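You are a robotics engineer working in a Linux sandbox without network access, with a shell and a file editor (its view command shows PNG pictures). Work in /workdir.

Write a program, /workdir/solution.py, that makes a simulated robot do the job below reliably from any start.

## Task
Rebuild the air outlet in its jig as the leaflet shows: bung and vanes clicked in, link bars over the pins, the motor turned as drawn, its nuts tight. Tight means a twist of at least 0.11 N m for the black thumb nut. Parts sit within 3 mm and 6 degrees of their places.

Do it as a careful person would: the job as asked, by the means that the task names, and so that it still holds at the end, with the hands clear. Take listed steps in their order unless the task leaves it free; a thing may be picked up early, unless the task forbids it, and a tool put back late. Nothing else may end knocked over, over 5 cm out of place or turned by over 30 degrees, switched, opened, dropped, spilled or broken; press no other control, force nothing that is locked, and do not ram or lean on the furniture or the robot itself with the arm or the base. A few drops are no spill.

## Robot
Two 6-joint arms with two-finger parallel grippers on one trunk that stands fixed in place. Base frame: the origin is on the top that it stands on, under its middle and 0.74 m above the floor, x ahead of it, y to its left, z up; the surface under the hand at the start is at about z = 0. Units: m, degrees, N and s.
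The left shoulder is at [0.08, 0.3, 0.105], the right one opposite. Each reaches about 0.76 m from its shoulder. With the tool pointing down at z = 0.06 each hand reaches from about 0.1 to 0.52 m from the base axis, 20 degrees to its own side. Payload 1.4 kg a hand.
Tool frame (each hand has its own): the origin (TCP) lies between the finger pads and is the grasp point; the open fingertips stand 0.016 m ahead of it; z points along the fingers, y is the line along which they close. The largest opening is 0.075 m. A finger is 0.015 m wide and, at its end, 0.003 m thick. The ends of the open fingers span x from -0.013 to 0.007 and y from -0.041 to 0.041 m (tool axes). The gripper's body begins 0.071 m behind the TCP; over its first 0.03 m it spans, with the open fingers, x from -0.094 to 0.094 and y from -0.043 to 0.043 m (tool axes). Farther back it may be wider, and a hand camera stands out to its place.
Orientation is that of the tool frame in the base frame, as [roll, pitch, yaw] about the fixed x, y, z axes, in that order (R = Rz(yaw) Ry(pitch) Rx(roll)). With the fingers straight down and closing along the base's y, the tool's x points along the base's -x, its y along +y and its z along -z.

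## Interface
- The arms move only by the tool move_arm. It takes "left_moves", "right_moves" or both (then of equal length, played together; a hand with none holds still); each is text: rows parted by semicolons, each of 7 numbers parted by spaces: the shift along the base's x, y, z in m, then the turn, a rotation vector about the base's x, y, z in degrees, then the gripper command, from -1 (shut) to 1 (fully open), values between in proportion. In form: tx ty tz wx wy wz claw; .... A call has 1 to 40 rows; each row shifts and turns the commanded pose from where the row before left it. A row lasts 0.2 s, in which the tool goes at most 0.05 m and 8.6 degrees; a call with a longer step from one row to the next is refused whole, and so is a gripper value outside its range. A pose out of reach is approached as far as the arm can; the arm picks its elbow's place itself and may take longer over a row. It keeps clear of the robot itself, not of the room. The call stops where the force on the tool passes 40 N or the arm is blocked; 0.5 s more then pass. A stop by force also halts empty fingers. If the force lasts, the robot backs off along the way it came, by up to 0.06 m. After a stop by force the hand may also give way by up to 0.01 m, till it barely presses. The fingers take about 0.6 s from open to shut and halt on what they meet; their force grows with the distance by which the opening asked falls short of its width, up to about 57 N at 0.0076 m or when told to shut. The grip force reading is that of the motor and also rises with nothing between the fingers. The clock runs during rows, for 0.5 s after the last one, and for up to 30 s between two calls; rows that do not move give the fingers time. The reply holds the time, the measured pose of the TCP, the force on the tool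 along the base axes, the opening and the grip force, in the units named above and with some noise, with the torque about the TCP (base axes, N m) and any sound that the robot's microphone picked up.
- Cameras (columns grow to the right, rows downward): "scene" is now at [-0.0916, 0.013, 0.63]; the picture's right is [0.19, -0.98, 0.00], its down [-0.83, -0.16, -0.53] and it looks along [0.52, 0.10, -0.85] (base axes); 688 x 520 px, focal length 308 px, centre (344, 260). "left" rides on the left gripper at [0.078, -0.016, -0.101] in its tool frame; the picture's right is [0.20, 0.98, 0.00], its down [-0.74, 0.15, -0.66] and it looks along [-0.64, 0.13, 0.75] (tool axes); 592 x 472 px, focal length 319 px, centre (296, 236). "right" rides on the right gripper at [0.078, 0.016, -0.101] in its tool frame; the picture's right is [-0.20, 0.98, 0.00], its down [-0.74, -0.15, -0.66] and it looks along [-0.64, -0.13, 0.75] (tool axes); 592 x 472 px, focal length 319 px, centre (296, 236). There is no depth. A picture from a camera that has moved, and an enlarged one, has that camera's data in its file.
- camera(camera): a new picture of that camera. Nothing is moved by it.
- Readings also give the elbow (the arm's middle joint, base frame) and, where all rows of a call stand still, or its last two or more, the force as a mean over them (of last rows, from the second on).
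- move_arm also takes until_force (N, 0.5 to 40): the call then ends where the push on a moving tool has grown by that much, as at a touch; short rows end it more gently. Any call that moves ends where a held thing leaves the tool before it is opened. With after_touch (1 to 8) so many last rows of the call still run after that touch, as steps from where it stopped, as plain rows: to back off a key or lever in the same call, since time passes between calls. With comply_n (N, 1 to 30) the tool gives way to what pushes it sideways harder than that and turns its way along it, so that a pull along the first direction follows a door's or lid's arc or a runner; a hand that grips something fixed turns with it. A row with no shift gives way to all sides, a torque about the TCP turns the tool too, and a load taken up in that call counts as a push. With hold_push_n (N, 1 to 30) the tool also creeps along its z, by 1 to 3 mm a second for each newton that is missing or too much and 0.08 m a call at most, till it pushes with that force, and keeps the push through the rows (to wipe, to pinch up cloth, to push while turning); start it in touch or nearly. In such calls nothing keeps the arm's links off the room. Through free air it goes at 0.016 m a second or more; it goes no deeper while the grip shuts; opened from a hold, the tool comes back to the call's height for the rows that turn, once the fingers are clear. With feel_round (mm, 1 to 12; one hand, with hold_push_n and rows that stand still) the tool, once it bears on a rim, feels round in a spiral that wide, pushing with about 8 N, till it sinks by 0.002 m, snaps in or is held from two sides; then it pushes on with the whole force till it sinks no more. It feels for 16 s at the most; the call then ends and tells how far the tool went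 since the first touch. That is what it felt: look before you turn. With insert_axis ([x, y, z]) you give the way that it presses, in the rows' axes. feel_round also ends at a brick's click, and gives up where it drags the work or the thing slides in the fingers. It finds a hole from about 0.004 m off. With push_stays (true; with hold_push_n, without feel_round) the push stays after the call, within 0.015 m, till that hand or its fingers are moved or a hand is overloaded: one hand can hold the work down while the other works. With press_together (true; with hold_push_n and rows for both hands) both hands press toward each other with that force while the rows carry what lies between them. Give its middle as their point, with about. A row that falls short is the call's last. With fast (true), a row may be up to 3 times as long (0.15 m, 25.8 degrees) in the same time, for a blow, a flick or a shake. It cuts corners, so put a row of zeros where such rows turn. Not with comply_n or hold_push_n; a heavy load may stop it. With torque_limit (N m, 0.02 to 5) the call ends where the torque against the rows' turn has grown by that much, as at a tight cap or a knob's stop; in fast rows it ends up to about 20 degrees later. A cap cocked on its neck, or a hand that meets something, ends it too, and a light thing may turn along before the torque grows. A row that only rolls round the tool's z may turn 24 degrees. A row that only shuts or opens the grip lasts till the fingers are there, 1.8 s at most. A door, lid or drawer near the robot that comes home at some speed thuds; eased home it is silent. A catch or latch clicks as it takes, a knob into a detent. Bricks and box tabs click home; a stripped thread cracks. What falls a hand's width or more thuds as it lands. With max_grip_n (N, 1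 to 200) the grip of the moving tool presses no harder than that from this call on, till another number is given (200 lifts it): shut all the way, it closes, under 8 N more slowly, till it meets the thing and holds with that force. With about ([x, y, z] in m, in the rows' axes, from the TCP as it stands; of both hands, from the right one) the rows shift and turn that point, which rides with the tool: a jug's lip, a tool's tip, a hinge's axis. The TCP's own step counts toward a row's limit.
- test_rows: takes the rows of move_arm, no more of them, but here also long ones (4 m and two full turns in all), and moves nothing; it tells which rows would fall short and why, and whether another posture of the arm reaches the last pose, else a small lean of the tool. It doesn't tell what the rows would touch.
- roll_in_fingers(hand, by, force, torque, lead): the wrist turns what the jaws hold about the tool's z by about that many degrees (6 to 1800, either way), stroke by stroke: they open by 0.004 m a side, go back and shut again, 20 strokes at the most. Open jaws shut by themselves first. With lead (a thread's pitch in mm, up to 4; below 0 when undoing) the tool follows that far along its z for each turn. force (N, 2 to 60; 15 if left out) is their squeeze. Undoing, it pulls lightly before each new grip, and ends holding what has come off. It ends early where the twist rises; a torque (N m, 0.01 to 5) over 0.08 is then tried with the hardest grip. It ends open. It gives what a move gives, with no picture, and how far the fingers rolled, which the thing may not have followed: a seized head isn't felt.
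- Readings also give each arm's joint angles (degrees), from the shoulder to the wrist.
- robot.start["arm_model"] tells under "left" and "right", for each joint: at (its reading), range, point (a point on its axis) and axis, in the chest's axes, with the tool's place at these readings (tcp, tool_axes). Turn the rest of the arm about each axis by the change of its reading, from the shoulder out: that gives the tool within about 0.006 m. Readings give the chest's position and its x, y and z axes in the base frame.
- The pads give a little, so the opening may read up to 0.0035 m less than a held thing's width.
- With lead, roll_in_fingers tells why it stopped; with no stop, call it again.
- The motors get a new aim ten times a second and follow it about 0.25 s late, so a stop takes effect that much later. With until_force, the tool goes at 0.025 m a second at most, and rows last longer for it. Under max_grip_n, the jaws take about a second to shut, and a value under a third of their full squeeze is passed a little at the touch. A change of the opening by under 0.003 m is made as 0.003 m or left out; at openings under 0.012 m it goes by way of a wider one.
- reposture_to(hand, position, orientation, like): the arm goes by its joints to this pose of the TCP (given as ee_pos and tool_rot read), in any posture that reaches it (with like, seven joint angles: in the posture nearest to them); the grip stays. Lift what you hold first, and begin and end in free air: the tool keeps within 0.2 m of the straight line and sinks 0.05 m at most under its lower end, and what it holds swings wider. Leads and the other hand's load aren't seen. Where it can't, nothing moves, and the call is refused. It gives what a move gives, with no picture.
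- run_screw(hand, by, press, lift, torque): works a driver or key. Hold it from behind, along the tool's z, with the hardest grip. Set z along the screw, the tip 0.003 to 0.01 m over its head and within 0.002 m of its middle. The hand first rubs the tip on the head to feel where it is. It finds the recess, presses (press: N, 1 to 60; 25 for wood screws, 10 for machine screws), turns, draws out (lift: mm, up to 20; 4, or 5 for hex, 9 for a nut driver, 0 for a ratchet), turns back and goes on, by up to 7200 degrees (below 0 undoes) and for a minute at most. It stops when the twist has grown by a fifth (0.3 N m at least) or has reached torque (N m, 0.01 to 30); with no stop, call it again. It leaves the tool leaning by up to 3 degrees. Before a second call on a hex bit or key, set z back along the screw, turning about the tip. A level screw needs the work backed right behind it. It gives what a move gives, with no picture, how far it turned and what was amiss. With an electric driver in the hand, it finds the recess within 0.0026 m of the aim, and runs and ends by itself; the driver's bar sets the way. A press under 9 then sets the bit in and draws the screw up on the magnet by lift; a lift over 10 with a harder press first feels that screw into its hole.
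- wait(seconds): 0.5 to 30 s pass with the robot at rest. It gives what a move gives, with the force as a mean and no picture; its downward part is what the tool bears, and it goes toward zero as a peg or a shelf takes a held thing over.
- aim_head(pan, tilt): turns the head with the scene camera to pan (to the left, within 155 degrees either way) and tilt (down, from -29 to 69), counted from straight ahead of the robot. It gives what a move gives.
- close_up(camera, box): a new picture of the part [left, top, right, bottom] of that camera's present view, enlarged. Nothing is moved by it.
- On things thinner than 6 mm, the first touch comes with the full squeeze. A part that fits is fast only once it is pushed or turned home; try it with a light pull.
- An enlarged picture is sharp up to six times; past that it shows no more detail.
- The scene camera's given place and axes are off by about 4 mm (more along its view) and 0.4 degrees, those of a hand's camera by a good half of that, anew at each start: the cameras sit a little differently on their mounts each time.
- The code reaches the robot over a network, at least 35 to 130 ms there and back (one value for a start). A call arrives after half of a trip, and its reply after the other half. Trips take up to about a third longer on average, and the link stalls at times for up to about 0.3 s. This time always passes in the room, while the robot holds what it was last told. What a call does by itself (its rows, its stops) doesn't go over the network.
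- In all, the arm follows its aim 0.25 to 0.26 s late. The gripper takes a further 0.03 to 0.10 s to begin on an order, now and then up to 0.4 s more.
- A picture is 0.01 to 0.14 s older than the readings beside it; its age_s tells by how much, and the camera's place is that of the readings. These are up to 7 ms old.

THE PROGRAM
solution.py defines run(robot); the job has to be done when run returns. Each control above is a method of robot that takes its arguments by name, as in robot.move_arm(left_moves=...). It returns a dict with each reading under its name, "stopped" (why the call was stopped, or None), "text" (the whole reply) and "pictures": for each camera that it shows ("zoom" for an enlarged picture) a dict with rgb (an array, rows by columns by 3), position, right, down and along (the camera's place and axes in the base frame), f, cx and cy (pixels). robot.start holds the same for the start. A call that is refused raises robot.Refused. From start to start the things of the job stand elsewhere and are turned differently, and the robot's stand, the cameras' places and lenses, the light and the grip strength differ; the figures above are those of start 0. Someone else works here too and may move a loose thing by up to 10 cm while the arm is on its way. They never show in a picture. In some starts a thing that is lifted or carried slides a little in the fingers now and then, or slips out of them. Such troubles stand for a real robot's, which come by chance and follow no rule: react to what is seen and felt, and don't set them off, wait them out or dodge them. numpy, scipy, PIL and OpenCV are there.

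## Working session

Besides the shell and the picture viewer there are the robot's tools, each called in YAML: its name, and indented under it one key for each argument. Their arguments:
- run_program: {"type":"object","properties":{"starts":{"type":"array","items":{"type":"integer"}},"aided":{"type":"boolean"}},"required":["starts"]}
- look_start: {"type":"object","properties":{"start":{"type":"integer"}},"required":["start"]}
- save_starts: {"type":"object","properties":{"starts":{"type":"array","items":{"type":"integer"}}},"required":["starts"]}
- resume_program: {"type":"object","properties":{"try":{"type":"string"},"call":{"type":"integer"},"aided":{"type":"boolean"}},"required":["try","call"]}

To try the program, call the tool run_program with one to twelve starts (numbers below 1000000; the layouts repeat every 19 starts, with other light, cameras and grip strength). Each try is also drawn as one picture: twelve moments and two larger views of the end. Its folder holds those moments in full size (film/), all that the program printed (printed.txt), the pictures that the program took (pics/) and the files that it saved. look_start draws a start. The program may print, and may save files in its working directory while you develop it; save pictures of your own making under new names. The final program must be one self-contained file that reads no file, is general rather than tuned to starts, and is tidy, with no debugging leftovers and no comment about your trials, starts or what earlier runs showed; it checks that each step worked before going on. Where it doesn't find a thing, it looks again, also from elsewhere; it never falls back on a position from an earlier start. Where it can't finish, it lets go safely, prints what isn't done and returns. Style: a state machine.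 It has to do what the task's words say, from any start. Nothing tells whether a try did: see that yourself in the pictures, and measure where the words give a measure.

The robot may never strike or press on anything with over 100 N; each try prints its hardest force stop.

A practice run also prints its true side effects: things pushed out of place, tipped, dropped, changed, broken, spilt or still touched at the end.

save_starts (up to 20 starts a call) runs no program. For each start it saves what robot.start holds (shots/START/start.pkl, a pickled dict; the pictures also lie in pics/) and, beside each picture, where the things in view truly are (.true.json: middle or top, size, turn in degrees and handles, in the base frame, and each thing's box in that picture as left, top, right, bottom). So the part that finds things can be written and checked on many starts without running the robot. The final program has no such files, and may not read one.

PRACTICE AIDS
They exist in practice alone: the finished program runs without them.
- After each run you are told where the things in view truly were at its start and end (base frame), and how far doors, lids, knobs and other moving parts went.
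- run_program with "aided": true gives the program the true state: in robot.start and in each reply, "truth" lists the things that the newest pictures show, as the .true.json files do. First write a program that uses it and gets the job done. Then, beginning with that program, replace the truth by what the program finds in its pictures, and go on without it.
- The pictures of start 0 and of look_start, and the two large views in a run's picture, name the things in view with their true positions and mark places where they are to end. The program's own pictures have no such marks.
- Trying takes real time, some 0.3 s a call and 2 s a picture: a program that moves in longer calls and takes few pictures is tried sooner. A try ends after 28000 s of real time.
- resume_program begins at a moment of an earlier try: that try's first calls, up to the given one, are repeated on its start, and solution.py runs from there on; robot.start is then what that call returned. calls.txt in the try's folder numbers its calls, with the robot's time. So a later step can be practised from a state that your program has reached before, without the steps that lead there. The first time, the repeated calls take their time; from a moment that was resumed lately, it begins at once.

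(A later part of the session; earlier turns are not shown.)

```bash
cd /workdir && cat src/g_world.py tmp/truth.py tmp/pl1.py
```

```text
# ------------------------------------------------------------------------ the world

class Thing:
    """Something on the table.  A vane still on its board knows that board and its holder."""

    def __init__(self, kind, placed, board=None):
        self.kind, self.pose, self.board = kind, placed, board
        self.holder = board and inv(board.pose) @ placed
        self.fitted = False

    @property
    def middle(self):
        return apply(self.pose, self.kind.middle)

    def shape(self):
        return (RACK if self.kind is RACKS else self.kind.model).shape.at(self.pose)


class World:
    """The things found so far, and a map of the table in cells."""

    CELL = 0.02
    XS, YS = np.arange(0.02, 0.85, CELL), np.arange(-0.96, 0.97, CELL)
    CELLS = np.stack([*np.meshgrid(XS, YS, indexing="ij"), np.zeros((len(XS), len(YS)))], -1)
    LEVELS = np.array([0, 5, 8, 17, DECK]) * MM

    def __init__(self):
        self.things = []
        self.table, self.bare = np.zeros((2,) + self.CELLS.shape[:2], bool)
        self.interest = np.ones(self.table.shape)

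    def all(self, *kinds):
        return [thing for thing in self.things if thing.kind in kinds]

    def missing(self, kind):
        return len(self.all(kind)) < kind.count

    @property
    def frame(self):
        return self.all(FRAMES)[0].pose

    def shapes(self, without=()):
        return join(thing.shape().mute() for thing in self.things if thing not in without)

    def add(self, kind, placed):
        thing = Thing(kind, placed)
        self.things.append(thing)
        if kind is RACKS:
            gone = [other for other in self.all(VANES) if other.board not in self.things + [None]]
            for vane in gone or [Thing(VANES, placed @ holder, thing) for holder in HOLDERS]:
                vane.board, vane.pose = thing, placed @ vane.holder
                self.things += [] if gone else [vane]
        return thing

    def move(self, thing, placed):
        """Moves a thing, and with a vane the board that it stands on."""
        if thing.board:
            thing, placed = thing.board, placed @ inv(thing.holder)
        thing.pose = placed
        for other in self.things:
            if other.board is thing:
                other.pose = placed @ other.holder

    def settle(self, kind, placed, eye=None):
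        """Moves a pose along the line of sight, or up or down, till it rests on what is under it."""
        if len(kind.symmetries) > 2:
            placed = placed @ turn(EZ, np.arctan2(placed[2, 1], placed[2, 0]))
        for rest in kind.rests:
            up = placed[:3, :3] @ rest[2, :3]
            if up[2] > np.cos(6 * DEG):
                middle = apply(placed, kind.middle)
                placed = pose(middle, rot(np.cross(up, EZ))) @ pose(-middle) @ placed
        way = EZ if eye is None else apply(placed, kind.middle) - eye
        low = apply(placed, kind.corners)[:, 2].min()
        ground = self.shapes(self.all(*PART_KINDS, LEAFLETS))
        for height in sorted(self.LEVELS, key=lambda z: abs(z - low)) if kind.grasps else [0]:
            moved = pose(way * (height - low) / way[2]) @ placed
            gap = ground.distance(apply(moved, kind.dots)).min()
            if not kind.grasps or (gap > -2 * MM and (height == 0 or gap < 2 * MM)):
                return moved
        return placed

    def walls(self):
        """How far the table is known to reach: ahead, to the right and to the left."""
        xs, ys = (values[self.table.sum(axis) >= 5] for axis, values in ((1, self.XS), (0, self.YS)))
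        return xs.max(initial=0.66), ys.min(initial=-0.46), ys.max(initial=0.46)

    def inside(self, points, margin=0.0):
        far, right, left = self.walls()
        x, y = points[..., 0], points[..., 1]
        return (x > 0.02 + margin) & (x < far - margin) & (y > right + margin) & (y < left - margin)

    def note_table(self, picture):
        """Notes which cells a picture shows, and which of them as bare table."""
        seen = apply(inv(picture.pose), self.CELLS)
        pixels = picture.project(seen)
        shown = picture.shows(pixels, 3) & (picture.sample(pixels, picture.covered)[..., 0] == 0)
        shown &= np.linalg.norm(seen, axis=2) < picture.f / 250
        table = shown & (picture.sample(pixels, picture.colour("table", 1))[..., 0] > 0.7)
        self.table |= table
        self.bare = np.where(shown, table, self.bare)
        self.interest *= 1 - 0.9 * shown * sharpness(seen, picture.f)

    def free_spots(self, without):
        """Middles of bare patches of the table, with the room round each."""
        points = self.CELLS + (0, 0, 0.004)
        gone = without.shape().distance(points) < 0.015
        room = np.minimum(ndimage.distance_transform_edt(np.pad(self.bare | gone, 1))[1:-1, 1:-1] * self.CELL,
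                          self.shapes([without]).distance(points, most=0.12))
        return self.CELLS[room > 0.055], room[room > 0.055]


def sharpness(seen, f):
    """How well a camera makes out small things at some points in its axes, from 0 to 1."""
    return np.minimum(1, (f / 850 / np.linalg.norm(seen, axis=-1)) ** 3)


class Space:
    """The room that one arm has among the things, the walls and the rest of the robot."""

    MARGIN = 0.018

    def __init__(self, world, arm, other, without=()):
        self.arm, self.chain = arm, arm.chain
        far, right, left = world.walls()
        middles, radii = other.chain.balls(other.true_angles(), other.gap)
        balls = np.r_[np.c_[middles, radii][radii > 0.012], [(*other.tool()[:3, 3], 0.05)], MAST_BALLS]
        self.solids = join([world.shapes(without), solid((far + 0.02, -2, 0), (2, 2, 2)),
                            solid((-2, -2, 0), (2, right, 2)), solid((-2, left, 0), (2, 2, 2))]
                           + [BASE_PLATE.at(a.chain.foot) for a in (arm, other)]
                           + [solid(ball[:3] - ball[3], ball[:3] + ball[3], ball[3]) for ball in balls])

    def clearance(self, q, gap, load=np.zeros((0, 4)), floor=0.0):
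        """How far postures keep from everything; the farther from the fingertips, the more is allowed for."""
        middles, radii = self.chain.balls(q, gap, load)
        trunk, moving = sum(map(len, LINK_BALLS[:2])), sum(map(len, LINK_BALLS))
        own = np.linalg.norm(middles[..., moving:, None, :] - middles[..., None, :trunk, :], axis=-1)
        own = (own - radii[moving:, None] - radii[:trunk]).min((-1, -2))
        middles, radii = middles[..., 3:, :], radii[3:] + np.minimum(0.35 * radii[3:] - 0.5 * MM, 6 * MM)
        return np.min([self.solids.distance(middles, radii).min(-1), (middles[..., 2] - radii).min(-1) - floor, own], 0)

    def rate(self, tools, openings, widths, rise):
        """The cost of working at tool poses, to be left backward when empty and upward when loaded."""
        stages = np.array([tools, tools @ shift(z=-0.03), shift(z=rise) @ tools, standoff(tools)])
        q, room = self.chain.solve(stages)
        room = room.min(0)
        ok = room > 3 * DEG
        cost = np.full(ok.shape, np.inf)
        openings, widths = (np.broadcast_to(x, ok.shape)[ok] for x in (openings, widths))
        clear = np.full(ok.sum(), 0.03)
        for stage, gap in ((0, openings), (0, widths), (1, openings), (2, widths)):
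            left = clear > 0
            clear[left] = np.minimum(clear[left], self.clearance(q[stage][ok][left], gap[left]))
        reach = np.linalg.norm(tools[ok][:, :2, 3] - self.chain.points[0, :2], axis=1)
        cost[ok] = np.where(clear > 0, np.maximum(0, 1 - clear / (4 * MM)) + np.maximum(0, 1 - room[ok] / (15 * DEG))
                            + 5 * np.maximum(0, reach - 0.35), np.inf)
        return cost

    def raised(self, q):
        """Postures over a given one, the higher ones tipped up as far as need be."""
        tool, jacobian = self.chain.jacobian(q)
        goals = [[pose(tool[:3, 3] + (0, 0, up), rot(-tip * DEG * jacobian[3:, 1]) @ tool[:3, :3])
                  for tip in (0, 8, 16, 25, 35, 50)] for up in (0.025, 0.05, 0.08, 0.11, 0.15)]
        found, room = self.chain.solve(np.array(goals))
        return [row[ok][0] for row, ok in zip(found, room > 4 * DEG) if ok.any()]

    def route(self, goal, gap, load):
        """Postures through which the arm gets to a goal, well clear of everything, or None."""
        floor = 0.03 if len(load) else 0.07
        ends = np.array([self.arm.true_angles(), goal])
        tips = self.chain.tool(ends)[:, :3, 3]
        random = np.random.default_rng(0)
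        draws = ends[0] + random.choice([0, 0.5, 1], (150, 1)) * (ends[1] - ends[0])
        draws += random.normal((0, -12, 0, -5, 0, 0), (12, 12, 15, 12, 8, 15), draws.shape) * DEG
        draws = np.clip(draws, *(self.chain.range + (0.1, -0.1)).T)
        draws = draws[(draws[:, 2] > 35 * DEG) & (self.clearance(draws, gap, load, floor) > self.MARGIN)]
        nodes = np.array([*ends, *self.raised(ends[0]), *self.raised(ends[1]), *draws[:50]])
        lengths = np.linalg.norm((nodes[:, None] - nodes) * (1, 1.2, 1, 0.6, 0.5, 0.3), axis=2) + 0.05

        def free(a, b, share):
            qs = np.linspace(a, b, int(np.abs(b - a).max() / (2 * DEG)) + 3)
            away = np.linalg.norm(self.chain.tool(qs)[:, None, :3, 3] - tips, axis=2)
            for height, start, slope in ((floor, above, 0.6), (-1, beside, 0.3)):
                need = np.minimum(self.MARGIN, (start - 2 * MM + slope * away).min(1))
                if np.any(self.clearance(qs, gap, load, height) < np.where(need > 0, share * need, need)):
                    return False
            return True

        above, beside = self.clearance(ends, gap, load, floor), self.clearance(ends, gap, load, -1)
        for share in (1, 0.3):
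            graph, known = lengths.copy(), set()
            for _ in range(250):
                before = dijkstra(graph, indices=1, return_predecessors=True)[1]
                if before[0] < 0:
                    break
                way = [0]
                while way[-1] != 1:
                    way.append(before[way[-1]])
                for a, b in zip(way, way[1:]):
                    if (a, b) not in known and not free(nodes[a], nodes[b], share):
                        graph[a, b] = graph[b, a] = 0
                        break
                    known.add((a, b))
                else:
                    return nodes[way]
        return None


def standoff(tools):
    """From where a part is first looked at before it is taken."""
    return shift(z=0.022) @ tools @ shift(z=-0.025)


class Move:
    """One carry: which arm takes a part how, and where it puts it."""

    def __init__(self, arm, grasp, taken, put, final, cost):
        self.arm, self.grasp, self.taken, self.put, self.final, self.cost = arm, grasp, taken, put, final, cost


def plan_move(world, spaces, thing, seat, hold=None):
    """The first carry of the cheapest way to bring a part to its seat, or None.

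    Where no grasp suits both places, the part is set down on the way, once or more.
    A part in the hand goes on as it is held; with no seat it is only set down.
    """
    kind = thing.kind
    ways = [(space, grasp) for space in spaces for grasp in kind.grasps]
    poses, openings, widths, own = (np.array([getattr(g, k) for g in kind.grasps])
                                    for k in ("pose", "opening", "width", "cost"))

    def rate(places, rise):
        """For each place and way: the cost, and the turn of the part that gives it."""
        tools = places[:, None, None] @ kind.symmetries[:, None] @ poses
        costs = [space.rate(tools, openings, widths, rise) + own / 2 for space in spaces]
        if hold:
            space = next(space for space in spaces if space.arm is hold.arm)
            costs.append(space.rate(places[:, None, None] @ kind.symmetries[:, None] @ inv(hold.pose),
                                    hold.grasp.opening, hold.grasp.width, rise))
        costs = np.concatenate(costs, 2)
        return costs.min(1), costs.argmin(1)

    (start,), (start_turn,) = rate(thing.pose[None], 0.02)
    if hold:
        ways.append((None, hold.grasp))
        start = np.r_[np.full(len(ways) - 1, np.inf), 0]
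    places = (thing.pose if seat is None else seat)[None]
    costs, turns = rate(places, kind.entry + 0.012)
    ahead = np.array([np.inf if seat is None else 0])
    if np.isfinite(start).any() and (start + costs[0]).min() + ahead[0] > 5:
        spots, spot_costs = relay_places(world, thing)
        for batch in spots:
            more = rate(batch, 0.02)
            places, costs, turns = np.r_[places, batch], np.r_[costs, more[0]], np.r_[turns, more[1]]
        spot_costs = np.r_[0, spot_costs] + 2.5
        ahead = np.r_[ahead, spot_costs[1:] + (50 if hold else np.inf)]
        for _ in range(3):
            holding = (costs + ahead[:, None]).min(0)
            holding[len(spaces) * len(poses):] = np.inf
            ahead[1:] = np.minimum(ahead, spot_costs + (costs + holding).min(1))[1:]
    total = start + costs + ahead[:, None]
    place, way = np.unravel_index(total.argmin(), total.shape)
    if not np.isfinite(total.min()):
        return None
    space, grasp = ways[way]
    return Move(space.arm if space else hold.arm, grasp, kind.symmetries[start_turn[way]],
                places[place] @ kind.symmetries[turns[place, way]], place == 0, total.min())


def relay_places(world, thing):
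    """Poses in which a part may be set down on bare table, spot by spot, and their costs."""
    kind = thing.kind
    points, room = world.free_spots(thing)
    merit = np.minimum(room, 0.1) - 0.15 * np.abs(np.hypot(points[:, 0] - 0.06, abs(points[:, 1]) - 0.3) - 0.28)
    merit -= 0.05 * np.abs(points[:, 1])
    others = world.shapes([thing])
    batches, costs = [], []
    while len(points) and len(batches) < 8:
        best = merit.argmax()
        yaws = np.arange(0, 360, 30) * DEG
        found = [(flat_pose(*points[best], yaw) @ rest, 0.7 * k - 10 * merit[best] + 1)
                 for k, rest in enumerate(kind.rests)
                 for yaw in (yaws[:-(-12 // len(kind.symmetries))] if abs(rest[2, 2]) > 0.99 else yaws)]
        found = [(t, cost) for t, cost in found if others.distance(apply(t, kind.dots)).min() > 0.02]
        if found:
            batches.append(np.array([t for t, _ in found]))
            costs += [cost for _, cost in found]
        keep = np.linalg.norm(points - points[best], axis=1) > 0.09
        points, merit = points[keep], merit[keep]
    return batches, np.array(costs)
from dev import *
import re
def parse(line):
    return [(m[0].strip(),np.array(eval(m[1])),float(m[2])) for m in re.findall(r'([a-z ]+) middle (\[.*?\]), turned (\S+) degrees',line)]
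def true_pose(name,c,yaw,tilt=0):
    c=np.array(c,float); y=yaw*DEG
    if name=='outlet frame': return FRAMES,flat_pose(c[0],c[1],0,y+np.pi/2)
    if name=='vane board': return RACKS,flat_pose(c[0],c[1],0,y+np.pi/2)
    if name=='link board': return RAIL_BOARDS,flat_pose(c[0],c[1],0,y+np.pi/2)
    if name=='motor board': return TRAYS,flat_pose(c[0],c[1],0,y+np.pi/2)
    if name=='link bar': return BARS,flat_pose(c[0],c[1],c[2]-.004,y+np.pi/2)
    if name=='drain bung': return BUNGS,flat_pose(c[0],c[1],c[2]-.013,0)
    if name=='swing motor': return MOTORS,flat_pose(c[0],c[1],c[2]-.011,y+np.pi/2)@shift(0,.003,0)
    if name=='black thumb nut': return NUTS,flat_pose(*c,y)@turn(EY,-90*DEG)@shift(0,0,-.0115)
    if name=='air vane': return VANES,flat_pose(c[0],c[1],c[2]-.022,y+np.pi/2)@shift(.004,0,0)
    return None,None
Y0={0:55,1:-45,2:45,3:5,4:-195,5:105,6:5,7:5,8:5,9:5,10:105,11:-45,12:-95,13:-95,14:5,15:5,16:5,17:55,18:5}
X0={1:268,5:268,11:268,16:268}
LEAF={0:(567,-29,6),1:(503,91,0),2:(497,44,-1),3:(562,-99,-7),4:(560,-100,15),5:(493,143,-2),6:(529,-20,6),7:(538,-72,3),8:(559,-6,3),9:(558,143,-10),10:(558,186,-5),11:(487,-20,-2),12:(542,-151,6),13:(539,7,4),14:(543,-29,-6),15:(536,83,9),16:(500,100,9),17:(514,61,6),18:(561,-61,7)}
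def true_world(n):
    th={}
    for f in glob.glob('/workdir/shots/%d/pics/*.true.json'%n):
        for t in json.load(open(f))['things']: th[(t['name'],tuple(t['centre']))]=t
    w=World(); y0=Y0[n]*MM; w.add(FRAMES,flat_pose(X0.get(n,318)*MM,y0,0,0)); w.add(LEAFLETS,flat_pose(LEAF[n][0]*MM,LEAF[n][1]*MM,0,LEAF[n][2]*DEG))
    vs=[];bs=[]
    for t in th.values():
        k,T=true_pose(t['name'],t['centre'],t['yaw'])
        if k is VANES: vs.append(T)
        elif k in (TRAYS,BUNGS,MOTORS,NUTS,BARS): w.add(k,T)
    while vs:
        g=[v for v in vs if abs(yaw_of(v)-yaw_of(vs[0]))<1e-3 and np.linalg.norm(v[:3,3]-vs[0][:3,3])<.13]; vs=[v for v in vs if not any(v is u for u in g)]
        w.add(RACKS,flat_pose(*np.mean([v[:2,3] for v in g],0),0,yaw_of(g[0])))
    b=w.all(BARS)
    if b: w.add(RAIL_BOARDS,flat_pose(*np.mean([v.pose[:2,3] for v in b],0),0,yaw_of(b[0].pose)))
    C=w.CELLS; w.table=(C[...,0]<.79)&(C[...,1]<max(.49,y0+.6))&(C[...,1]>min(-.51,y0-.6)); w.bare=w.table&(np.hypot(C[...,0]-.04,abs(C[...,1])-.3)>.11)&(np.hypot(C[...,0],C[...,1])>.07)
    return w
class R:
    def __init__(s,n): s.start=pickle.load(open('/workdir/shots/%d/start.pkl'%n,'rb'))
import sys; sys.path.insert(0,'tmp')
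from truth import *
import time
def desc(m,T):
    z=T[:3,2]; return '%s(%d,%d lean%d)'%(m.arm.side[0],*(T[:2,3]*1000),np.degrees(np.arccos(-z[2])))
for n in map(int,sys.argv[1:]):
    w=true_world(n); r=R(n); A=[Arm(r,h) for h in('left','right')]
    for a in A: a.q=np.radians([0,-25,95,70,90,0])
    out='%d:'%n; t0=time.time()
    for name,kind,seat in LEAFLET_STEPS:
        c=[t for t in w.all(kind) if not t.fitted]
        if not c: out+=' [no %s]'%name; continue
        th=max(c,key=lambda t:t.pose[1,3]); S=w.frame@seat; out+=' | '+name[0]+name[-1]
        for hop in range(4):
            m=plan_move(w,[Space(w,a,b,[th]) for a,b in (A,A[::-1])],th,S)
            if m is None: out+=' FAIL'; break
            if kind is VANES: out+=' %s%d c%.1f'%(m.arm.side[0],np.degrees(np.arccos(-m.grasp.pose[2,2])),m.cost)
            else: out+=' %s>%s c%.1f'%(desc(m,th.pose@m.taken@m.grasp.pose),desc(m,m.put@m.grasp.pose)[1:],m.cost)
            th.board=None; th.pose=m.put
            if m.final: break
        th.board=None; th.pose=S; th.fitted=True
    print(out,'t%.1f'%(time.time()-t0))
```

```bash
cd /workdir && cat exp/x0.py exp/e5.py mock.py build.py dev.py tmp/sc1.py
```

```text
import pickle,time
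np.set_printoptions(precision=2,suppress=True,linewidth=200)
DOWN=np.diag([-1.,1,-1])
def hand(p,yaw=0,tilt=0,roll=0): return pose(p,rot(EZ*yaw*DEG)@rot(-EY*tilt*DEG)@rot(EX*roll*DEG)@DOWN)
def six(T): return as_six(T)*np.r_[[1000]*3,[1/DEG]*3]
def sd(f): return np.sqrt(np.diag(f.covariance))*np.r_[[1000]*3,[1/DEG]*3]
def err(a,g):
    t=a.tool(); return np.r_[(t[:3,3]-g[:3,3])*1000,rotvec(t@inv(g))/DEG]
def go(a,g,step=0.04,**k):
    s=a.follow(a.line(g,step=step),**k)
    if s: print('STOP',s)
    return err(a,g)
NOTE=[0]
def note(tag,pic,*items):
    im=np.ascontiguousarray((255*(pic.rgb[:,:,::-1]/255.)**.6).astype(np.uint8))
    for sh,T in items:
        o=Outline(sh,T,pic,step=4,most=3000)
        for p,b in zip(np.round(o.pixels).astype(int),o.border): im[p[1],p[0]]=(0,0,255) if b else (0,255,255)
    NOTE[0]+=1; cv2.putText(im,'%d %s'%(NOTE[0],tag),(4,14),0,.5,(0,255,255),1); cv2.imwrite('n%03d_%s.jpg'%(NOTE[0],tag),im,[1,95])
def around(T,*half): return apply(T,np.array([(x,y,z) for x in(-1,1) for y in(-1,1) for z in(-1,1)])*half*MM)
def sound(r): return [l for l in r['text'].split('\n') if not any(k in l for k in('ee_pos','tool_rot','ft_force','torque:','finger_','joint','elbow','chest','time_s','mean force','head pan'))]
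def frame_look(e,F,tag,pts=None,obst=None,held=None,**k):
    p=e.look(pts,**k); T0=e.arm.tool(); o=Shape()
    if obst: o+=obst.at(inv(p.pose))
    if held: o+=held
    ok=e.find_frame(p,F,o); f=e.last
    print('  ',tag,'frame',ok,'%.2f n%d'%(f.support,f.count),'tcp moved',err(e.arm,T0)); note(tag,p,(FRAME.shape,f.pose)); return p
def setup(robot,F,sides=('right','left')):
    A={h:Arm(robot,h) for h in('left','right')}; E={h:Eye(robot,h,A[h]) for h in A}; y=F[1,3]
    for h,s in (('right',-1),('left',1)):
        a,e=A[h],E[h]
        go(a,hand([.3,.3*s,.16],0,10))
        if h not in sides: continue
        go(a,hand([.25,y+.17*s,.15],-20*s,10),rest=3); print('mount',e.find_mount(),e.mount[:3,3]*1000); frame_look(e,F,h)
        for p,w,t in (([.27,y+.05*s,.12],-10*s,0),([.3,y+.2*s,.13],-60*s,15),([.29,y+.12*s,.13],10*s,20)):
            go(a,hand(p,w,t),rest=3); frame_look(e,F,h)
        go(a,hand([.25,.3*s,.16],0,10))
    return A,E
def resync(a):
    g=a.motors.tool(a.q)
    a.take(a.robot.reposture_to(hand=a.side,position=list(map(float,g[:3,3])),orientation=list(map(float,Rotation.from_matrix(g[:3,:3]).as_euler('xyz',degrees=True))),like=a.reply[a.side+'_joint angles']))
    a.aim=g; a.lag[:,0]=0
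LOG=[]
def log(a): pass
class X:
    def __init__(s,a,e,F): s.a,s.e,s.F,s.placed=a,e,F,Shape()
    def see(s,model,T,doubt,c=(0,0,.02),half=(45,45,45),tag='see'):
        p=s.e.look(around(T@shift(*c),*half)); f=locate(model,p,inv(p.pose)@T,doubt); T2=p.pose@f.pose
        print(' %s %.2f %.2f'%(tag,f.support,f.colour),six(inv(T)@T2),sd(f)); note(tag,p,(model.shape,f.pose)); return T2
    def take(s,model,T,G,free,lift=.03,**k):
        a=s.a; go(a,T@G,.007); a.grip(0,**k); print(' gap',a.gap,a.reply[a.side+'_finger_force'],err(a,T@G))
        H=inv(a.tool())@T; d=as_six(H@G)*free; s.H=offset(d)@inv(G); s.model=model
        ad=adjoint(inv(s.H)); s.D=ad@spread(*(np.array([.7,.4,.7,.7,.7,.7])+np.array(free)*[0,0,0,1,1,1]))@ad.T
        go(a,shift(0,0,lift)@a.tool(),.007,free=False)
    def held(s,c=(0,0,.015),half=(45,50,40)):
        a,e=s.a,s.e
        p=frame_look(e,s.F,'hover',around(a.tool()@s.H@shift(*c),*half),s.placed,s.model.shape.at(inv(e.mount)@s.H))
        f=locate(s.model,p,inv(e.mount)@s.H,s.D); print('   held %.2f %.2f'%(f.support,f.colour),six(inv(s.H)@e.mount@f.pose),sd(f)); note('held',p,(s.model.shape,f.pose))
        return e.mount@f.pose
    def insert(s,S,entry,pushes,**k):
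        a=s.a
        def where(tag): print('   ',tag,six(inv(S)@a.tool()@H),a.force,a.gap,sound(a.reply)); log(a)
        go(a,S@shift(0,0,entry+.014)@inv(s.H),.015); H=s.H=s.held(**k); hov=S@shift(0,0,entry+.003)
        go(a,hov@inv(H),.005); H=s.held(**k)
        for _ in range(4):
            if np.linalg.norm(six(inv(hov)@a.tool()@H)[:2])<.5: break
            go(a,hov@inv(H),.005)
        where('hover'); go(a,S@inv(H),.003,free=False); where('in')
        for f in pushes:
            g=a.tool(); g[2,3]=(S@inv(H))[2,3]; a.press(g,-EZ*f,S[:3,3]); where('push %d'%f)
            if f==pushes[0] and six(inv(S)@a.tool()@H)[2]>entry*1000-1.5: break
            if a.reply.get('heard'): break
        a.press(a.tool(),-EZ*1e-3); where('unload'); H=s.H=s.held(**k); where('seen')
        return six(inv(S)@a.tool()@H)
def left(robot,F):
    A,E=setup(robot,F,('left',)); x=X(A['left'],E['left'],F); a=x.a; B=flat_pose(.473,.2217,0,-5*DEG)
    for k in range(4):
        rack=Model(RACK_BODY+join(VANE_BODY.at(t) for t in HOLDERS[k:]),("wood",1,spots((-22,22),(-70,-40,0,40,70),8)))
        G=hand([-.004,0,.046],0,10); go(a,hand([.39,.25,.16],-5,15)); a.grip(.035)
        for up,back,d in ((.05,.02,3),(.018,0,1)):
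            go(a,B@HOLDERS[k]@shift(-back,0,up)@G,.02); B=x.see(rack,B,spread(d,d,1.5,.5,.5,d),HOLDERS[k][:3,3]+(0,0,.022),(45,45,45))
        x.take(VANE,B@HOLDERS[k],G,(1,0,1,0,1,0)); go(a,hand([.41,.24,.155],-5,15),.02)
        S=F@shift(0,SLOTS[k]*MM,DECK*MM); go(a,S@shift(0,0,.075)@inv(x.H))
        r=x.insert(S,.0104,(8,16,24))
        for retry in range(3):
            if r[2]<6: break
            go(a,shift(0,0,.012)@a.tool(),.01,free=False); s0=x.H; x.D=x.D*4; r=x.insert(S,.0104,(8,16,24))
        if r[2]>6: return
        a.grip(.02); go(a,shift(0,0,.04)@a.tool(),.01,free=False); x.see(VANE,S,spread(1,1,2,1.5,1.5,1.5),tag='SEATED')
        x.placed+=VANE.shape.at(S); go(a,shift(0,0,.045)@a.tool(),.02)
    T=flat_pose(.384,.477,.017,158*DEG); G=hand([0,0,.016],-90,0); a.grip(.03); go(a,hand([.33,.4,.15],50,0))
    for up,d in ((.06,4),(.02,1)): go(a,T@shift(0,0,up)@G,.02); T=x.see(BAR,T,spread(d,d,1.5,1,1,d),(0,0,0),(20,70,10))
    x.take(BAR,T,G,(1,0,1,0,1,0),.06); S=F@shift(PIN*MM,.108,.061); go(a,hand([.33,.4,.13],40,0)); go(a,hand([.33,.3,.14],0,0)); go(a,S@shift(0,0,.06)@inv(x.H))
    x.insert(S,.014,(4,8),c=(0,0,0),half=(40,70,30)); a.grip(.03); go(a,shift(0,0,.04)@a.tool(),.01,free=False); x.see(BAR,S,spread(1,1,2,1.5,1.5,1.5),(0,0,0),(20,70,10),'SEATED')
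def right(robot,F):
    A,E=setup(robot,F,('right',)); x=X(A['right'],E['right'],F); a=x.a
    T=flat_pose(.371,-.34,.008,76*DEG)@shift(0,.003,0); G=hand([0,0,.030],-52,0); a.grip(.055)
    for up,d in ((.07,4),(.025,1)): go(a,T@shift(0,0,up)@G,.02); T=x.see(MOTOR,T,spread(d,d,1.5,1,1,d),(0,0,.01),(35,35,20))
    x.take(MOTOR,T,G,(1,0,1,0,1,1),.08); S=F@shift(0,WELL[1]*MM,.010); go(a,S@shift(0,0,.06)@inv(x.H))
    r=x.insert(S,.014,(4,8))
    if r[2]>6: return
    a.grip(.05); go(a,shift(0,0,.04)@a.tool(),.01,free=False); M=x.see(MOTOR,S,spread(1,1,2,1.5,1.5,1.5),tag='SEATED'); x.placed+=MOTOR.shape.at(M); go(a,shift(0,0,.045)@a.tool(),.02)
    T=flat_pose(.236,-.189,.009,-10*DEG)@turn(EY,-90*DEG)@shift(0,0,-.0115); a.grip(.04)
    G=hand([0,0,.0185],0,-48)@shift(0,0,-.011); go(a,hand([.2,-.19,.12],-10,20))
    for up,d in ((.05,4),(.02,1)): go(a,shift(0,0,up)@T@G,.02); T=x.see(NUT,T,spread(d,d,1.5,2,2,3*d,of=T),(0,0,.012),(25,25,25)); T=T@turn(EZ,np.arctan2(T[2,1],T[2,0]))
    x.take(NUT,T,G,(1,0,1,0,1,0),.1); S=F@shift(-.027,WELL[1]*MM,.0224)@turn(EZ,-90*DEG); go(a,S@shift(0,0,.08)@inv(x.H))
    x.insert(S,.0128,(4,)); a.grip(.035); go(a,a.tool()@shift(0,0,-.04),.01,free=False); N=x.see(NUT,S@shift(0,0,.006),spread(1,1,4,3,3,1),tag='RELEASED')
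    N=flat_pose(*N[:3,3],0); G=hand([0,0,.030],0,0); go(a,N@shift(0,0,.05)@G); go(a,N@shift(0,0,.02)@G,.01); N=x.see(NUT,N,spread(1,1,2,2,2,1),tag='again'); go(a,flat_pose(*N[:3,3],0)@G,.007)
    screw(x,N)
def screw(x,N):
    a=x.a; r=a.robot; a.robot=x.e.robot=None; pickle.dump((a.__dict__|{'calibration':a.calibration.__dict__|{'chain':a.chain.__dict__},'motors':0},x.e.mount,N,x.F),open('state.pkl','wb')); a.robot=x.e.robot=r
    S=x.F@shift(-.027,WELL[1]*MM,.0224); z=N[2,3]; b=37
    def at(w): return hand([S[0,3],S[1,3],z+.030],b+w,0)
    def arc(w0,w1,**k):
        ws=np.linspace(w0,w1,int(abs(w1-w0)/7.5)+2)[1:]; path,ok=a.chain.solve(np.array([at(w) for w in ws])); assert ok.min()>0
        return a.follow(path,**k)
    def tell(tag): print(tag,'t%.0f'%a.reply['time_s'],(a.tool()[:3,3]-S[:3,3])*1000,'w%.1f'%(wrap(yaw_of(a.tool())-np.pi)/DEG-b),a.force,a.reply['right_wrist_torque'],a.gap,a.reply['right_finger_force'],a.reply['stopped'],a.reply.get('heard'))
    a.grip(.030); arc(-b,90)
    for k in range(14):
        tell('ready'); a.grip(0,max_grip_n=20); z-=.0005
        st=arc(90,0,free=False,torque_limit=.1,rest=0); tell('  half')
        if not st: st=arc(0,-90,free=False,torque_limit=.1,rest=0); tell('  end')
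        w=wrap(yaw_of(a.tool())-np.pi)/DEG-b
        if st:
            for i in range(8):
                a.send([a.aim@turn(EZ,2*DEG)]); tell('    more')
            a.press(a.tool(),-EZ*1e-3)
        a.grip(.030); z+=.0005; arc(w,90); p=frame_look(x.e,x.F,'nut',around(S@shift(0,0,.01),40,40,30),x.placed+NUT.shape.at(N))
        f=locate(NUT,p,inv(p.pose)@flat_pose(S[0,3],S[1,3],z,0),spread(.3,.3,2,.5,.5,1)); z=(p.pose@f.pose)[2,3]; print('NUT %.2f z %.2f'%(f.support,z*1000)); note('nut',p,(NUT.shape,f.pose))
        if st and z<.0235: break
    go(a,shift(0,0,.04)@a.tool(),.01,free=False)
def bung(robot,F):
    A,E=setup(robot,F,('right',)); x=X(A['right'],E['right'],F); a=x.a
    T=flat_pose(.523,-.46,0,-19*DEG); G=hand([0,0,.031],0,22); a.grip(.04)
    for up,d in ((.06,4),(.025,1)): go(a,T@shift(0,0,up)@G,.02); T=x.see(BUNG,T,spread(d,d,1.5,1,1,.1),(0,0,.013),(25,25,25))
    x.take(BUNG,T,G,(1,0,1,0,1,0),.08); go(a,hand([.3,-.25,.14],0,18)); S=F@flat_pose(DRAIN[0]*MM,DRAIN[1]*MM,.0104,40*DEG); go(a,S@shift(0,0,.08)@inv(x.H))
    x.insert(S,.0106,(6,12,18,24,30)); a.grip(.035); go(a,shift(0,0,.04)@a.tool(),.01,free=False); x.see(BUNG,S,spread(1,1,3,1.5,1.5,.1),tag='SEATED')
def run(robot):
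    m=np.mean(robot.start['pictures']['scene']['rgb'])
    if abs(m-94.4678)<.3: return bung(robot,flat_pose(.318,-.195,0,0))
    (left if abs(m-90.547748)<.3 else right)(robot,flat_pose(.318,.055,0,0))
"""python3 mock.py start : runs solution.py on a kinematic stand-in (start pictures only)"""
import sys,pickle,runpy,numpy as np
from scipy.spatial.transform import Rotation as Ro
import dev as D
class Mock:
    class Refused(Exception): pass
    def __init__(s,n):
        s.start=pickle.load(open('/workdir/shots/%d/start.pkl'%n,'rb')); s.c={h:D.Chain(s.start,h) for h in('left','right')}
        s.q={h:np.radians(s.start[h+'_joint angles'])[D.Chain.USED] for h in s.c}; s.home={h:c.tool(s.q[h]) for h,c in s.c.items()}; s.aim=dict(s.home); s.g={h:1. for h in s.c}; s.t=0
    def reply(s):
        r=dict(stopped=None,text='',time_s=s.t,pictures={})
        for h,c in s.c.items():
            T=c.tool(s.q[h]); r[h+'_ee_pos']=T[:3,3].round(4); r[h+'_tool_rot']=Ro.from_matrix(T[:3,:3]).as_euler('xyz',degrees=True).round(1)
            r[h+'_joint angles']=list(np.insert(np.degrees(s.q[h]),2,0).round(1)); r[h+'_finger_gap']=(s.g[h]+1)*.0375; r[h+'_ft_force']=[0,0,0]; r[h+'_finger_force']=0; r[h+'_wrist_torque']=[0,0,0]
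        return r
    def step(s,h):
        c,ok=s.c[h].solve(s.aim[h])
        if ok<-1e-3: print('MOCK unreachable',h,s.aim[h][:3,3])
        s.q[h]=np.clip(s.q[h],c-D.Arm.BAND*1.1,c+D.Arm.BAND*1.1)
    def move_arm(s,**k):
        for h in s.c:
            rows=k.get(h+'_moves')
            if not rows: continue
            rows=np.array([r.split() for r in rows.split(';')],float); assert len(rows)<=40
            for r in rows:
                assert np.linalg.norm(r[:3])<=.05 and np.linalg.norm(r[3:6])<=8.6,r
                s.aim[h]=D.pose(s.aim[h][:3,3]+r[:3],D.rot(np.radians(r[3:6]))@s.aim[h][:3,:3]); s.g[h]=r[6]; s.step(h); s.t+=.2
        return s.reply()
    def reposture_to(s,hand,position,orientation,like=None):
        s.aim[hand]=D.pose(position,Ro.from_euler('xyz',orientation,degrees=True).as_matrix()); s.step(hand); return s.reply()
    def camera(s,camera):
        p=dict(s.start['pictures'][camera])
        if camera in s.c:
            T=s.c[camera].tool(s.q[camera])@D.inv(s.home[camera])@D.Picture(p).pose
            p.update(position=T[:3,3],right=T[:3,0],down=T[:3,1],along=T[:3,2])
        return dict(pictures={camera:p})
    def close_up(s,camera,box): return dict(pictures={'zoom':s.camera(camera)['pictures'][camera]})
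    def __getattr__(s,n): return lambda **k:s.reply()
if __name__=='__main__':
    import os; os.chdir('/workdir/tmp'); runpy.run_path('/workdir/solution.py')['run'](Mock(int(sys.argv[1])))
"""python3 build.py [exp.py] : src/* (+ experiment) -> solution.py"""
import glob,sys
s=''.join(open(f).read() for f in sorted(glob.glob('/workdir/src/*.py')))
for f in sys.argv[1:]: s+='\n\n'+open(f).read()
open('/workdir/solution.py','w').write(s); compile(s,'solution.py','exec'); print(len(s.splitlines()),'lines')
import glob,json,pickle,os
import numpy as np, cv2
np.set_printoptions(precision=2,suppress=True,linewidth=180)
for _f in sorted(glob.glob('/workdir/src/*.py')): exec(compile(open(_f).read(),_f,'exec'),globals())
from mont import mont
def load(path):
    path=glob.glob(path if path.endswith('.png') else path+'*.png')[0]
    d=json.load(open(path[:-4]+'.json')); d['rgb']=cv2.imread(path)[:,:,::-1].copy(); p=Picture(d); p.name=path; return p
def canvas(pic,k=1,gamma=0.7):
    im=(255*(pic.rgb[:,:,::-1]/255.)**gamma).astype(np.uint8)
    return cv2.resize(im,None,fx=k,fy=k,interpolation=cv2.INTER_CUBIC) if k!=1 else np.ascontiguousarray(im)
def draw(im,pic,shape,placed,obst=None,k=1,col=(0,255,0),step=4):
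    o=Outline(shape,placed,pic,obst,step=step,most=3000)
    for p,b in zip(o.pixels,o.border):
        q=np.round((p+0.5)*k-0.5).astype(int)
        if 0<=q[0]<im.shape[1] and 0<=q[1]<im.shape[0]: im[q[1]:q[1]+(2 if k>1.5 else 1),q[0]:q[0]+(2 if k>1.5 else 1)]=col if b else (0,200,255)
    return im
def onplane(pic,px,z,T=None):
    T=pic.pose if T is None else T
    d=pic.ray(px)@T[:3,:3].T
    return T[:3,3]+d*((z-T[2,3])/d[...,2])[...,None]
def grid(pic,box,k,gamma=0.6,every=20):
    x0,y0,x1,y1=box
    im=canvas(pic,1,gamma)[y0:y1,x0:x1]; im=cv2.resize(im,None,fx=k,fy=k,interpolation=cv2.INTER_CUBIC)
    for x in range(-(-x0//every)*every,x1,every):
        X=int((x-x0+0.5)*k); cv2.putText(im,str(x),(X-10,10),0,0.35,(0,255,255),1)
        for y in range(-(-y0//every)*every,y1,every):
            Y=int((y-y0+0.5)*k); cv2.drawMarker(im,(X,Y),(0,255,255),0,5)
    for y in range(-(-y0//every)*every,y1,every): cv2.putText(im,str(y),(0,int((y-y0+0.5)*k)+4),0,0.35,(0,255,255),1)
    return im
def shapefit(fn,par,sig,groups,reach=(6,4,3,3),verbose=True):
    """groups: list of dict(pics=[..],pose=cam-from-object,doubt=..,obst=..)"""
    names=[k for k in par if sig.get(k,sig.get('*',1))>0]; p0=dict(par); par=dict(par); n=len(names)
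    S=np.array([sig.get(k,sig.get('*',1)) for k in names])
    for g in groups: g.setdefault('prior',g['pose'].copy())
    for span in reach:
        cache={}
        rows=[];offs=[];strs=[]
        N=n+6*len(groups)
        for gi,g in enumerate(groups):
            a=g.get('arg',())
            if a not in cache:
                sh=fn(par,*a); cache[a]=sh,[(fn({**par,k:par[k]+0.01},*a).ends-sh.ends)/0.01 for k in names]
            sh,d=cache[a]
            for pic in g['pics']:
                o=Outline(sh,g['pose'],pic,g.get('obst'),step=5,most=900)
                if len(o.edge)<4: continue
                p=apply(g['pose'],o.points)
                pull=np.c_[o.across,-np.sum(o.across*p[:,:2],1)/p[:,2]]*pic.f/p[:,2:]@g['pose'][:3,:3]
                A=np.zeros((len(p),N)); A[:,n+6*gi:n+6*gi+6]=np.c_[pull,np.cross(o.points,pull)]
                for j,dd in enumerate(d):
                    A[:,j]=np.sum(pull*(dd[o.edge,0]*(1-o.share[:,None])+dd[o.edge,1]*o.share[:,None]),1)
                w,s=o.search(pic,span); rows.append(A);offs.append(w);strs.append(s)
        A,offs,strs=map(np.concatenate,(rows,offs,strs))
        stiff=np.linalg.inv(__import__("scipy.linalg").linalg.block_diag(np.diag(S**2.),*[g["doubt"] for g in groups]))
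        away=np.r_[[par[k]-p0[k] for k in names],np.concatenate([as_six(inv(g['prior'])@g['pose']) for g in groups])]
        move=np.zeros(N)
        for width in np.geomspace(0.6*span,max(0.7,0.15*span),10):
            miss=offs-(A@move)[:,None]; w=strs*np.exp(-0.5*(miss/width)**2); w/=w.sum(1,keepdims=True)+0.25
            tot=w.sum(1)/(2+width**2); info=A.T@(A*tot[:,None])+stiff
            move=np.linalg.solve(info,A.T@((w*offs).sum(1)/(2+width**2))-stiff@away)
        for j,k in enumerate(names): par[k]+=move[j]
        for gi,g in enumerate(groups): g['pose']=g['pose']@offset(move[n+6*gi:n+6*gi+6])
    sd=np.sqrt(np.diag(np.linalg.inv(info)))
    if verbose:
        print('rms',np.sqrt((w*miss**2).sum()/w.sum()).round(2),'inl',w.sum(1).mean().round(2),' '.join('%s=%.2f(%.2f)'%(k,par[k],s) for k,s in zip(names,sd)))
    return par
def coarse(shape,pic,guess,obst=None,reach=40,turns=(0,)):
    """image shift search -> camera rotation"""
    g=cv2.GaussianBlur(pic.rgb.astype(np.float32),(0,0),1.5)
    gx=cv2.Sobel(g,-1,1,0)/8;gy=cv2.Sobel(g,-1,0,1)/8
    best=None
    for t in turns:
        T=turn(EZ,t*DEG)@guess
        o=Outline(shape,T,pic,obst,step=5,most=300)
        d=np.stack(np.meshgrid(np.arange(-reach,reach+1,2),np.arange(-reach,reach+1,2)),-1).reshape(-1,2)
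        P=o.pixels[:,None]+d[None]
        v=np.abs(pic.sample(P,gx)*o.across[:,None,:1]+pic.sample(P,gy)*o.across[:,None,1:]).max(2)
        sc=(v/(v+3)).mean(0); i=sc.argmax()
        if best is None or sc[i]>best[0]:
            c=o.pixels.mean(0); a,b=unit(pic.ray(c)),unit(pic.ray(c+d[i]))
            best=(sc[i],pose(rotation=rot(np.cross(a,b)))@T)
    return best[1]
def robust(sh,p,T,doubt,reach=60,turns=(-4,-2,0,2,4),scales=(0.94,1,1.06),obst=None):
    best=None
    for s in scales:
        G=T.copy(); G[:3,3]*=s
        G=coarse(sh,p,G,obst,reach=reach,turns=turns)
        f=fit_shape(sh,[p],G,doubt,obst,reach=(14,10,6,4,3))
        if best is None or f.support>best.support: best=f
    return best
def crop(im,pic,T,half=130,k=1,P=(0,0,0)):
    c=((pic.project(apply(T,np.array(P)*MM))+.5)*k).astype(int); im=cv2.copyMakeBorder(im,400,400,400,400,0); c+=400
    return im[c[1]-half:c[1]+half,c[0]-half:c[0]+half]
from dev import *
import time,sys
ims=[]
for n in range(19):
    s=pickle.load(open('shots/%d/start.pkl'%n,'rb')); p=Picture(s['pictures']['scene']); p.tints-=np.float32(p.cast()); im=canvas(p,1,.6)
    for h in('left','right'):
        c=Chain(s,h); p.hide_balls(*c.balls(np.radians(s[h+'_joint angles'])[c.USED],.075))
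    p.hide_balls(MAST_BALLS[:,:3],MAST_BALLS[:,3])
    allowed=lambda P:(P[:,0]>0.05)&(P[:,0]<.85)&(abs(P[:,1])<.9)
    out='%d'%n
    for nm,M in (('L',LEAFLET),('F',FRAME)):
        t=time.time(); c=scan(M,p,np.eye(4),allowed,6000); t1=time.time()
        fits=[locate(M,p,inv(p.pose)@T,spread(10,25,3,.4,.4,2),tries=2000) for sc,T in c[:4]]
        o=np.argsort([-f.merit for f in fits]); f=fits[o[0]]; T=p.pose@f.pose
        if nm=='F': out+='  %s rank%d sc%.2f sup%.2f n%d col%.2f (%d %d %d) yaw%.1f next%.2f t%.1f+%.1f'%(nm,o[0],c[o[0]][0],f.support,f.count,f.colour,*(T[:3,3]*1000),yaw_of(T)/DEG,fits[o[1]].support,t1-t,time.time()-t1)
        draw(im,p,M.shape,f.pose,col=(0,0,255),step=2); p.mask(M.shape.at(f.pose))
    print(out); cv2.imwrite('tmp/w%d.png'%n,im); ims.append('tmp/w%d.png'%n)
os.system('python3 mont.py tmp/m.png 5 0.5 1 '+' '.join(ims))
```

View /workdir/start0/pics/000_scene.png

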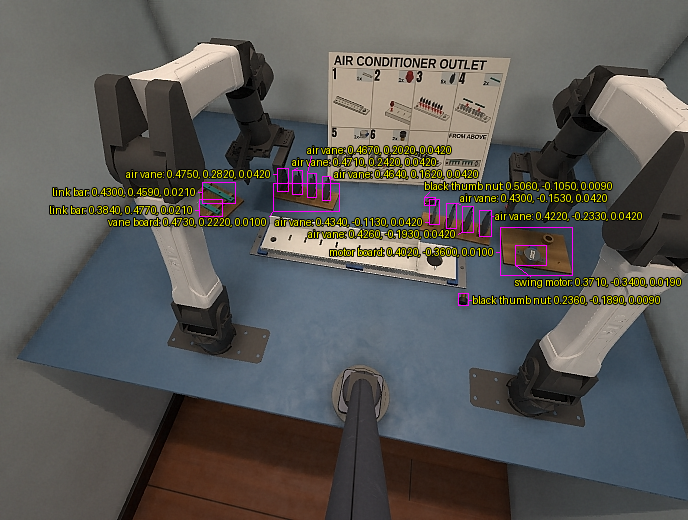

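```bash
cd /workdir && ls runs runs/017_start19 | head -80; sed -n 1,12p runs/017_start19/calls.txt | cut -c1-300; tail -n 30 runs/017_start19/printed.txt | cut -c1-250; cat tmp/lay.py; python3 tmp/lay.py
```

```text
runs:
002_start12
003_start0
003_start1
003_start2
003_start3
003_start4
003_start5
004_start12
005_start0
006_start3
007_start22
008_start0
009_start0
010_start0
011_start10
011_start12
012_start0
013_start0
013_start19
014_start0
014_start19
015_start19
016_start19
017_start0
017_start19
017_start4
018_start19
019_start19

runs/017_start19:
calls.txt
film
film.png
n001_right.jpg
n002_right.jpg
n003_right.jpg
n004_right.jpg
n005_see.jpg
n006_see.jpg
n007_hover.jpg
n008_held.jpg
n009_hover.jpg
n010_held.jpg
n011_hover.jpg
n012_held.jpg
n013_SEATED.jpg
n014_see.jpg
n015_see.jpg
n016_hover.jpg
n017_held.jpg
n018_hover.jpg
n019_held.jpg
n020_hover.jpg
n021_held.jpg
n022_RELEASED.jpg
n023_again.jpg
n024_nut.jpg
n025_nut.jpg
n026_nut.jpg
n027_nut.jpg
n028_nut.jpg
n029_nut.jpg
n030_nut.jpg
n031_nut.jpg
n032_nut.jpg
n033_nut.jpg
n034_nut.jpg
n035_nut.jpg
n036_nut.jpg
n037_nut.jpg
n038_nut.jpg
n039_nut.jpg
n040_nut.jpg
n041_nut.jpg
n042_nut.jpg
n043_nut.jpg
n044_nut.jpg
n045_nut.jpg
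n046_nut.jpg
1 1.8 s move_arm
2 4.2 s move_arm
3 4.3 s close_up
4 4.5 s camera
5 7.0 s move_arm
6 7.1 s camera
7 10.5 s move_arm
8 10.6 s camera
9 14.8 s move_arm
10 14.9 s camera
11 17.5 s move_arm
12 19.3 s move_arm
  end t272 [-0.93  1.43 31.52] w-87.9 [2.4 1.  1.5] [-0.01, -0.05, 0.05] 0.017 16.6 None None
   nut frame True 0.93 n175 tcp moved [ 0.02  0.07 -0.46  0.13  0.08 -0.22]
NUT 0.76 z 23.14
ready t279 [-1.6   0.33 31.37] w90.1 [2.97 2.07 0.7 ] [-0.06, 0.07, -0.07] 0.03 0.1 None None
  half t287 [ 0.88  1.07 31.59] w2.0 [-2.5 -2.4  0. ] [-0.03, 0.06, 0.05] 0.017 16.7 None None
  end t291 [-0.07  0.46 31.33] w-87.5 [1.4 0.3 2.8] [0.1, -0.1, 0.06] 0.017 16.7 None None
   nut frame True 0.90 n163 tcp moved [ 0.39 -0.22 -0.16  0.13  0.04 -0.3 ]
NUT 0.79 z 22.76
ready t299 [ 1.89 -0.84 31.21] w90.1 [2.96 1.96 0.73] [-0.02, 0.03, -0.05] 0.03 0.0 None None
  half t305 [-0.54  0.48 30.28] w2.2 [-2.6 -2.   0.1] [0.0, 0.04, 0.03] 0.017 17.1 None None
  end t309 [-1.14  1.15 29.84] w-87.6 [1.9 0.6 0.5] [0.12, -0.13, 0.04] 0.017 16.5 None None
   nut frame True 0.93 n176 tcp moved [-0.14 -0.01 -0.34  0.11  0.1  -0.16]
NUT 0.79 z 22.42
ready t316 [ 0.3  -0.5  29.22] w90.1 [2.95 2.06 0.51] [-0.07, 0.03, -0.04] 0.03 0.0 None None
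  half t323 [-0.56  0.54 29.11] w2.1 [-2.5 -0.7 -0.3] [-0.11, 0.08, 0.06] 0.017 17.4 None None
  end t327 [-1.37  1.36 28.81] w-87.6 [2.5 2.5 0. ] [-0.02, 0.05, 0.1] 0.017 16.8 None None
   nut frame True 0.90 n173 tcp moved [ 0.12 -0.07 -0.2   0.1   0.03 -0.19]
NUT 0.74 z 22.08
ready t334 [-0.57 -1.   28.84] w90.2 [3.12 2.25 0.42] [-0.05, 0.04, -0.07] 0.03 0.1 None None
  half t342 [-0.88  1.38 29.1 ] w9.5 [0.7 0.9 0.4] [-0.06, -0.03, -0.11] 0.017 17.2 stopped in row 14 (right hand): the torque grew by the amount asked; the commanded pose is now the measured one None
    more t342 [-0.66  1.16 29.09] w10.0 [-1.1 -1.4  0.3] [-0.02, -0.02, 0.02] 0.0168 16.3 None None
    more t343 [-0.16  0.31 29.12] w9.8 [-1.2 -2.1  0. ] [0.04, -0.03, 0.12] 0.0168 16.8 None None
    more t344 [-0.71  0.57 29.06] w8.8 [-0.4 -0.8  0.6] [0.07, 0.03, 0.21] 0.017 16.0 None None
    more t345 [-1.22  0.94 29.08] w7.1 [-0.1 -0.7  0. ] [0.04, 0.08, 0.19] 0.017 16.7 None None
    more t346 [-1.25  0.73 29.1 ] w5.2 [ 0.2  0.8 -0.3] [0.03, 0.06, 0.18] 0.017 17.5 None None
    more t346 [-1.39  0.85 29.06] w3.1 [-0.5 -0.4  0. ] [0.01, 0.05, 0.19] 0.017 17.2 None None
    more t347 [-1.41  0.81 29.04] w0.9 [ 0.8 -0.7  0.3] [0.01, 0.06, 0.15] 0.017 17.5 None None
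    more t348 [-1.28  0.65 29.07] w-0.9 [ 1.8 -1.1 -0.1] [0.02, 0.07, 0.19] 0.017 18.1 None None
   nut frame True 0.94 n200 tcp moved [ 0.33 -0.25 -0.07  0.06  0.01 -0.15]
NUT 0.87 z 22.10
import json,glob,numpy as np
for n in range(19):
    th={}
    for f in glob.glob('shots/%d/pics/*.true.json'%n):
        for t in json.load(open(f))['things']: th[(t['name'],tuple(t['centre']))]=t
    if n==0: print(set(k[0] for k in th))
    print(n,' | '.join('%s %d,%d@%d'%(k[0].replace('black thumb ','').replace('swing ','').replace('drain ','').replace(' board','B').replace('outlet ',''),*(np.array(k[1][:2])*1000),t['yaw']) for k,t in sorted(th.items()) if 'air vane' not in k[0] and 'link bar' not in k[0]))
{'vane board', 'air vane', 'motor board', 'link bar', 'black thumb nut', 'drain bung', 'swing motor'}
0 nut 236,-189@-10 | nut 506,-105@124 | bung 521,-312@178 | motorB 402,-360@-90 | motor 371,-340@-14 | vaneB 473,222@-95
1 nut 380,-542@-173 | nut 530,-315@-64 | bung 201,-367@72 | linkB 257,350@-70 | motorB 293,-420@-90 | motor 397,-396@163
2 nut 396,-255@112 | nut 521,-294@-72 | bung 249,-381@-78 | linkB 300,412@-56 | motor 160,-157@-91 | vaneB 433,166@-80
3 nut 149,-205@-110 | nut 506,-269@-146 | bung 401,-55@-26 | motorB 343,-370@-90 | motor 460,-383@118 | vaneB 443,-195@-90
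4 nut 85,-586@59 | nut 231,-483@150 | bung 523,-460@-63 | frame 318,-195@-90 | motor 437,-704@132 | vaneB 421,-298@-97
5 nut 95,-18@-157 | nut 157,35@-89 | bung 463,-134@147 | motorB 293,-270@-90 | motor 456,-262@32 | vaneB 406,296@-72
6 nut 291,-435@-101 | nut 531,-398@-64 | bung 180,-197@-155 | linkB 347,401@-79 | motorB 343,-370@-90 | motor 152,-381@113
7 nut 267,-265@-39 | nut 469,-290@-141 | bung 505,-243@-88 | linkB 324,345@-93 | motorB 343,-370@-90 | motor 129,-450@-1
8 nut 243,-395@-148 | nut 466,-294@-172 | bung 416,-217@-50 | motorB 343,-370@-90 | motor 183,-276@-40 | vaneB 493,201@-85
9 nut 249,-310@-93 | nut 468,-276@58 | bung 580,-258@73 | linkB 367,401@-79 | motorB 343,-370@-90 | motor 590,-401@32
10 nut 451,-284@102 | nut 551,-93@-78 | motorB 396,-285@-86 | frame 318,105@-90 | motor 166,-253@0 | vaneB 431,313@-87
11 nut 91,-428@-4 | nut 425,-549@-36 | bung 404,-462@-21 | linkB 258,350@-74 | motor 307,-333@-39 | vaneB 407,-263@-84
12 nut 204,-27@156 | nut 520,-494@166 | linkB 450,284@-92 | motorB 343,-470@-90 | frame 318,-95@-90 | vaneB 424,-242@-79
13 nut 237,-366@-115 | bung 333,-462@-133 | linkB 322,282@-91 | motor 558,-482@140 | vaneB 451,124@-100 | vaneB 452,-191@-75
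14 nut 332,-390@49 | nut 493,-362@-39 | linkB 402,421@-61 | motorB 229,-335@-81 | motor 273,-403@-100 | vaneB 446,-170@-106
15 nut 293,-506@-10 | nut 521,-243@44 | bung 140,-118@-109 | motorB 343,-370@-90 | motor 192,-314@-72 | vaneB 436,216@-88
16 nut 345,-332@-19 | nut 445,-464@-22 | linkB 303,409@-79 | motor 536,-194@58 | vaneB 375,200@-87 | vaneB 386,-182@-84
17 nut 303,-409@-139 | nut 620,-193@-116 | bung 550,-196@-170 | motorB 334,-325@-91 | motor 351,-220@-107 | vaneB 416,234@-84
18 nut 158,-198@-102 | nut 201,-457@15 | bung 323,-347@39 | motorB 314,-367@-87 | motor 131,-67@147 | vaneB 464,237@-93
```

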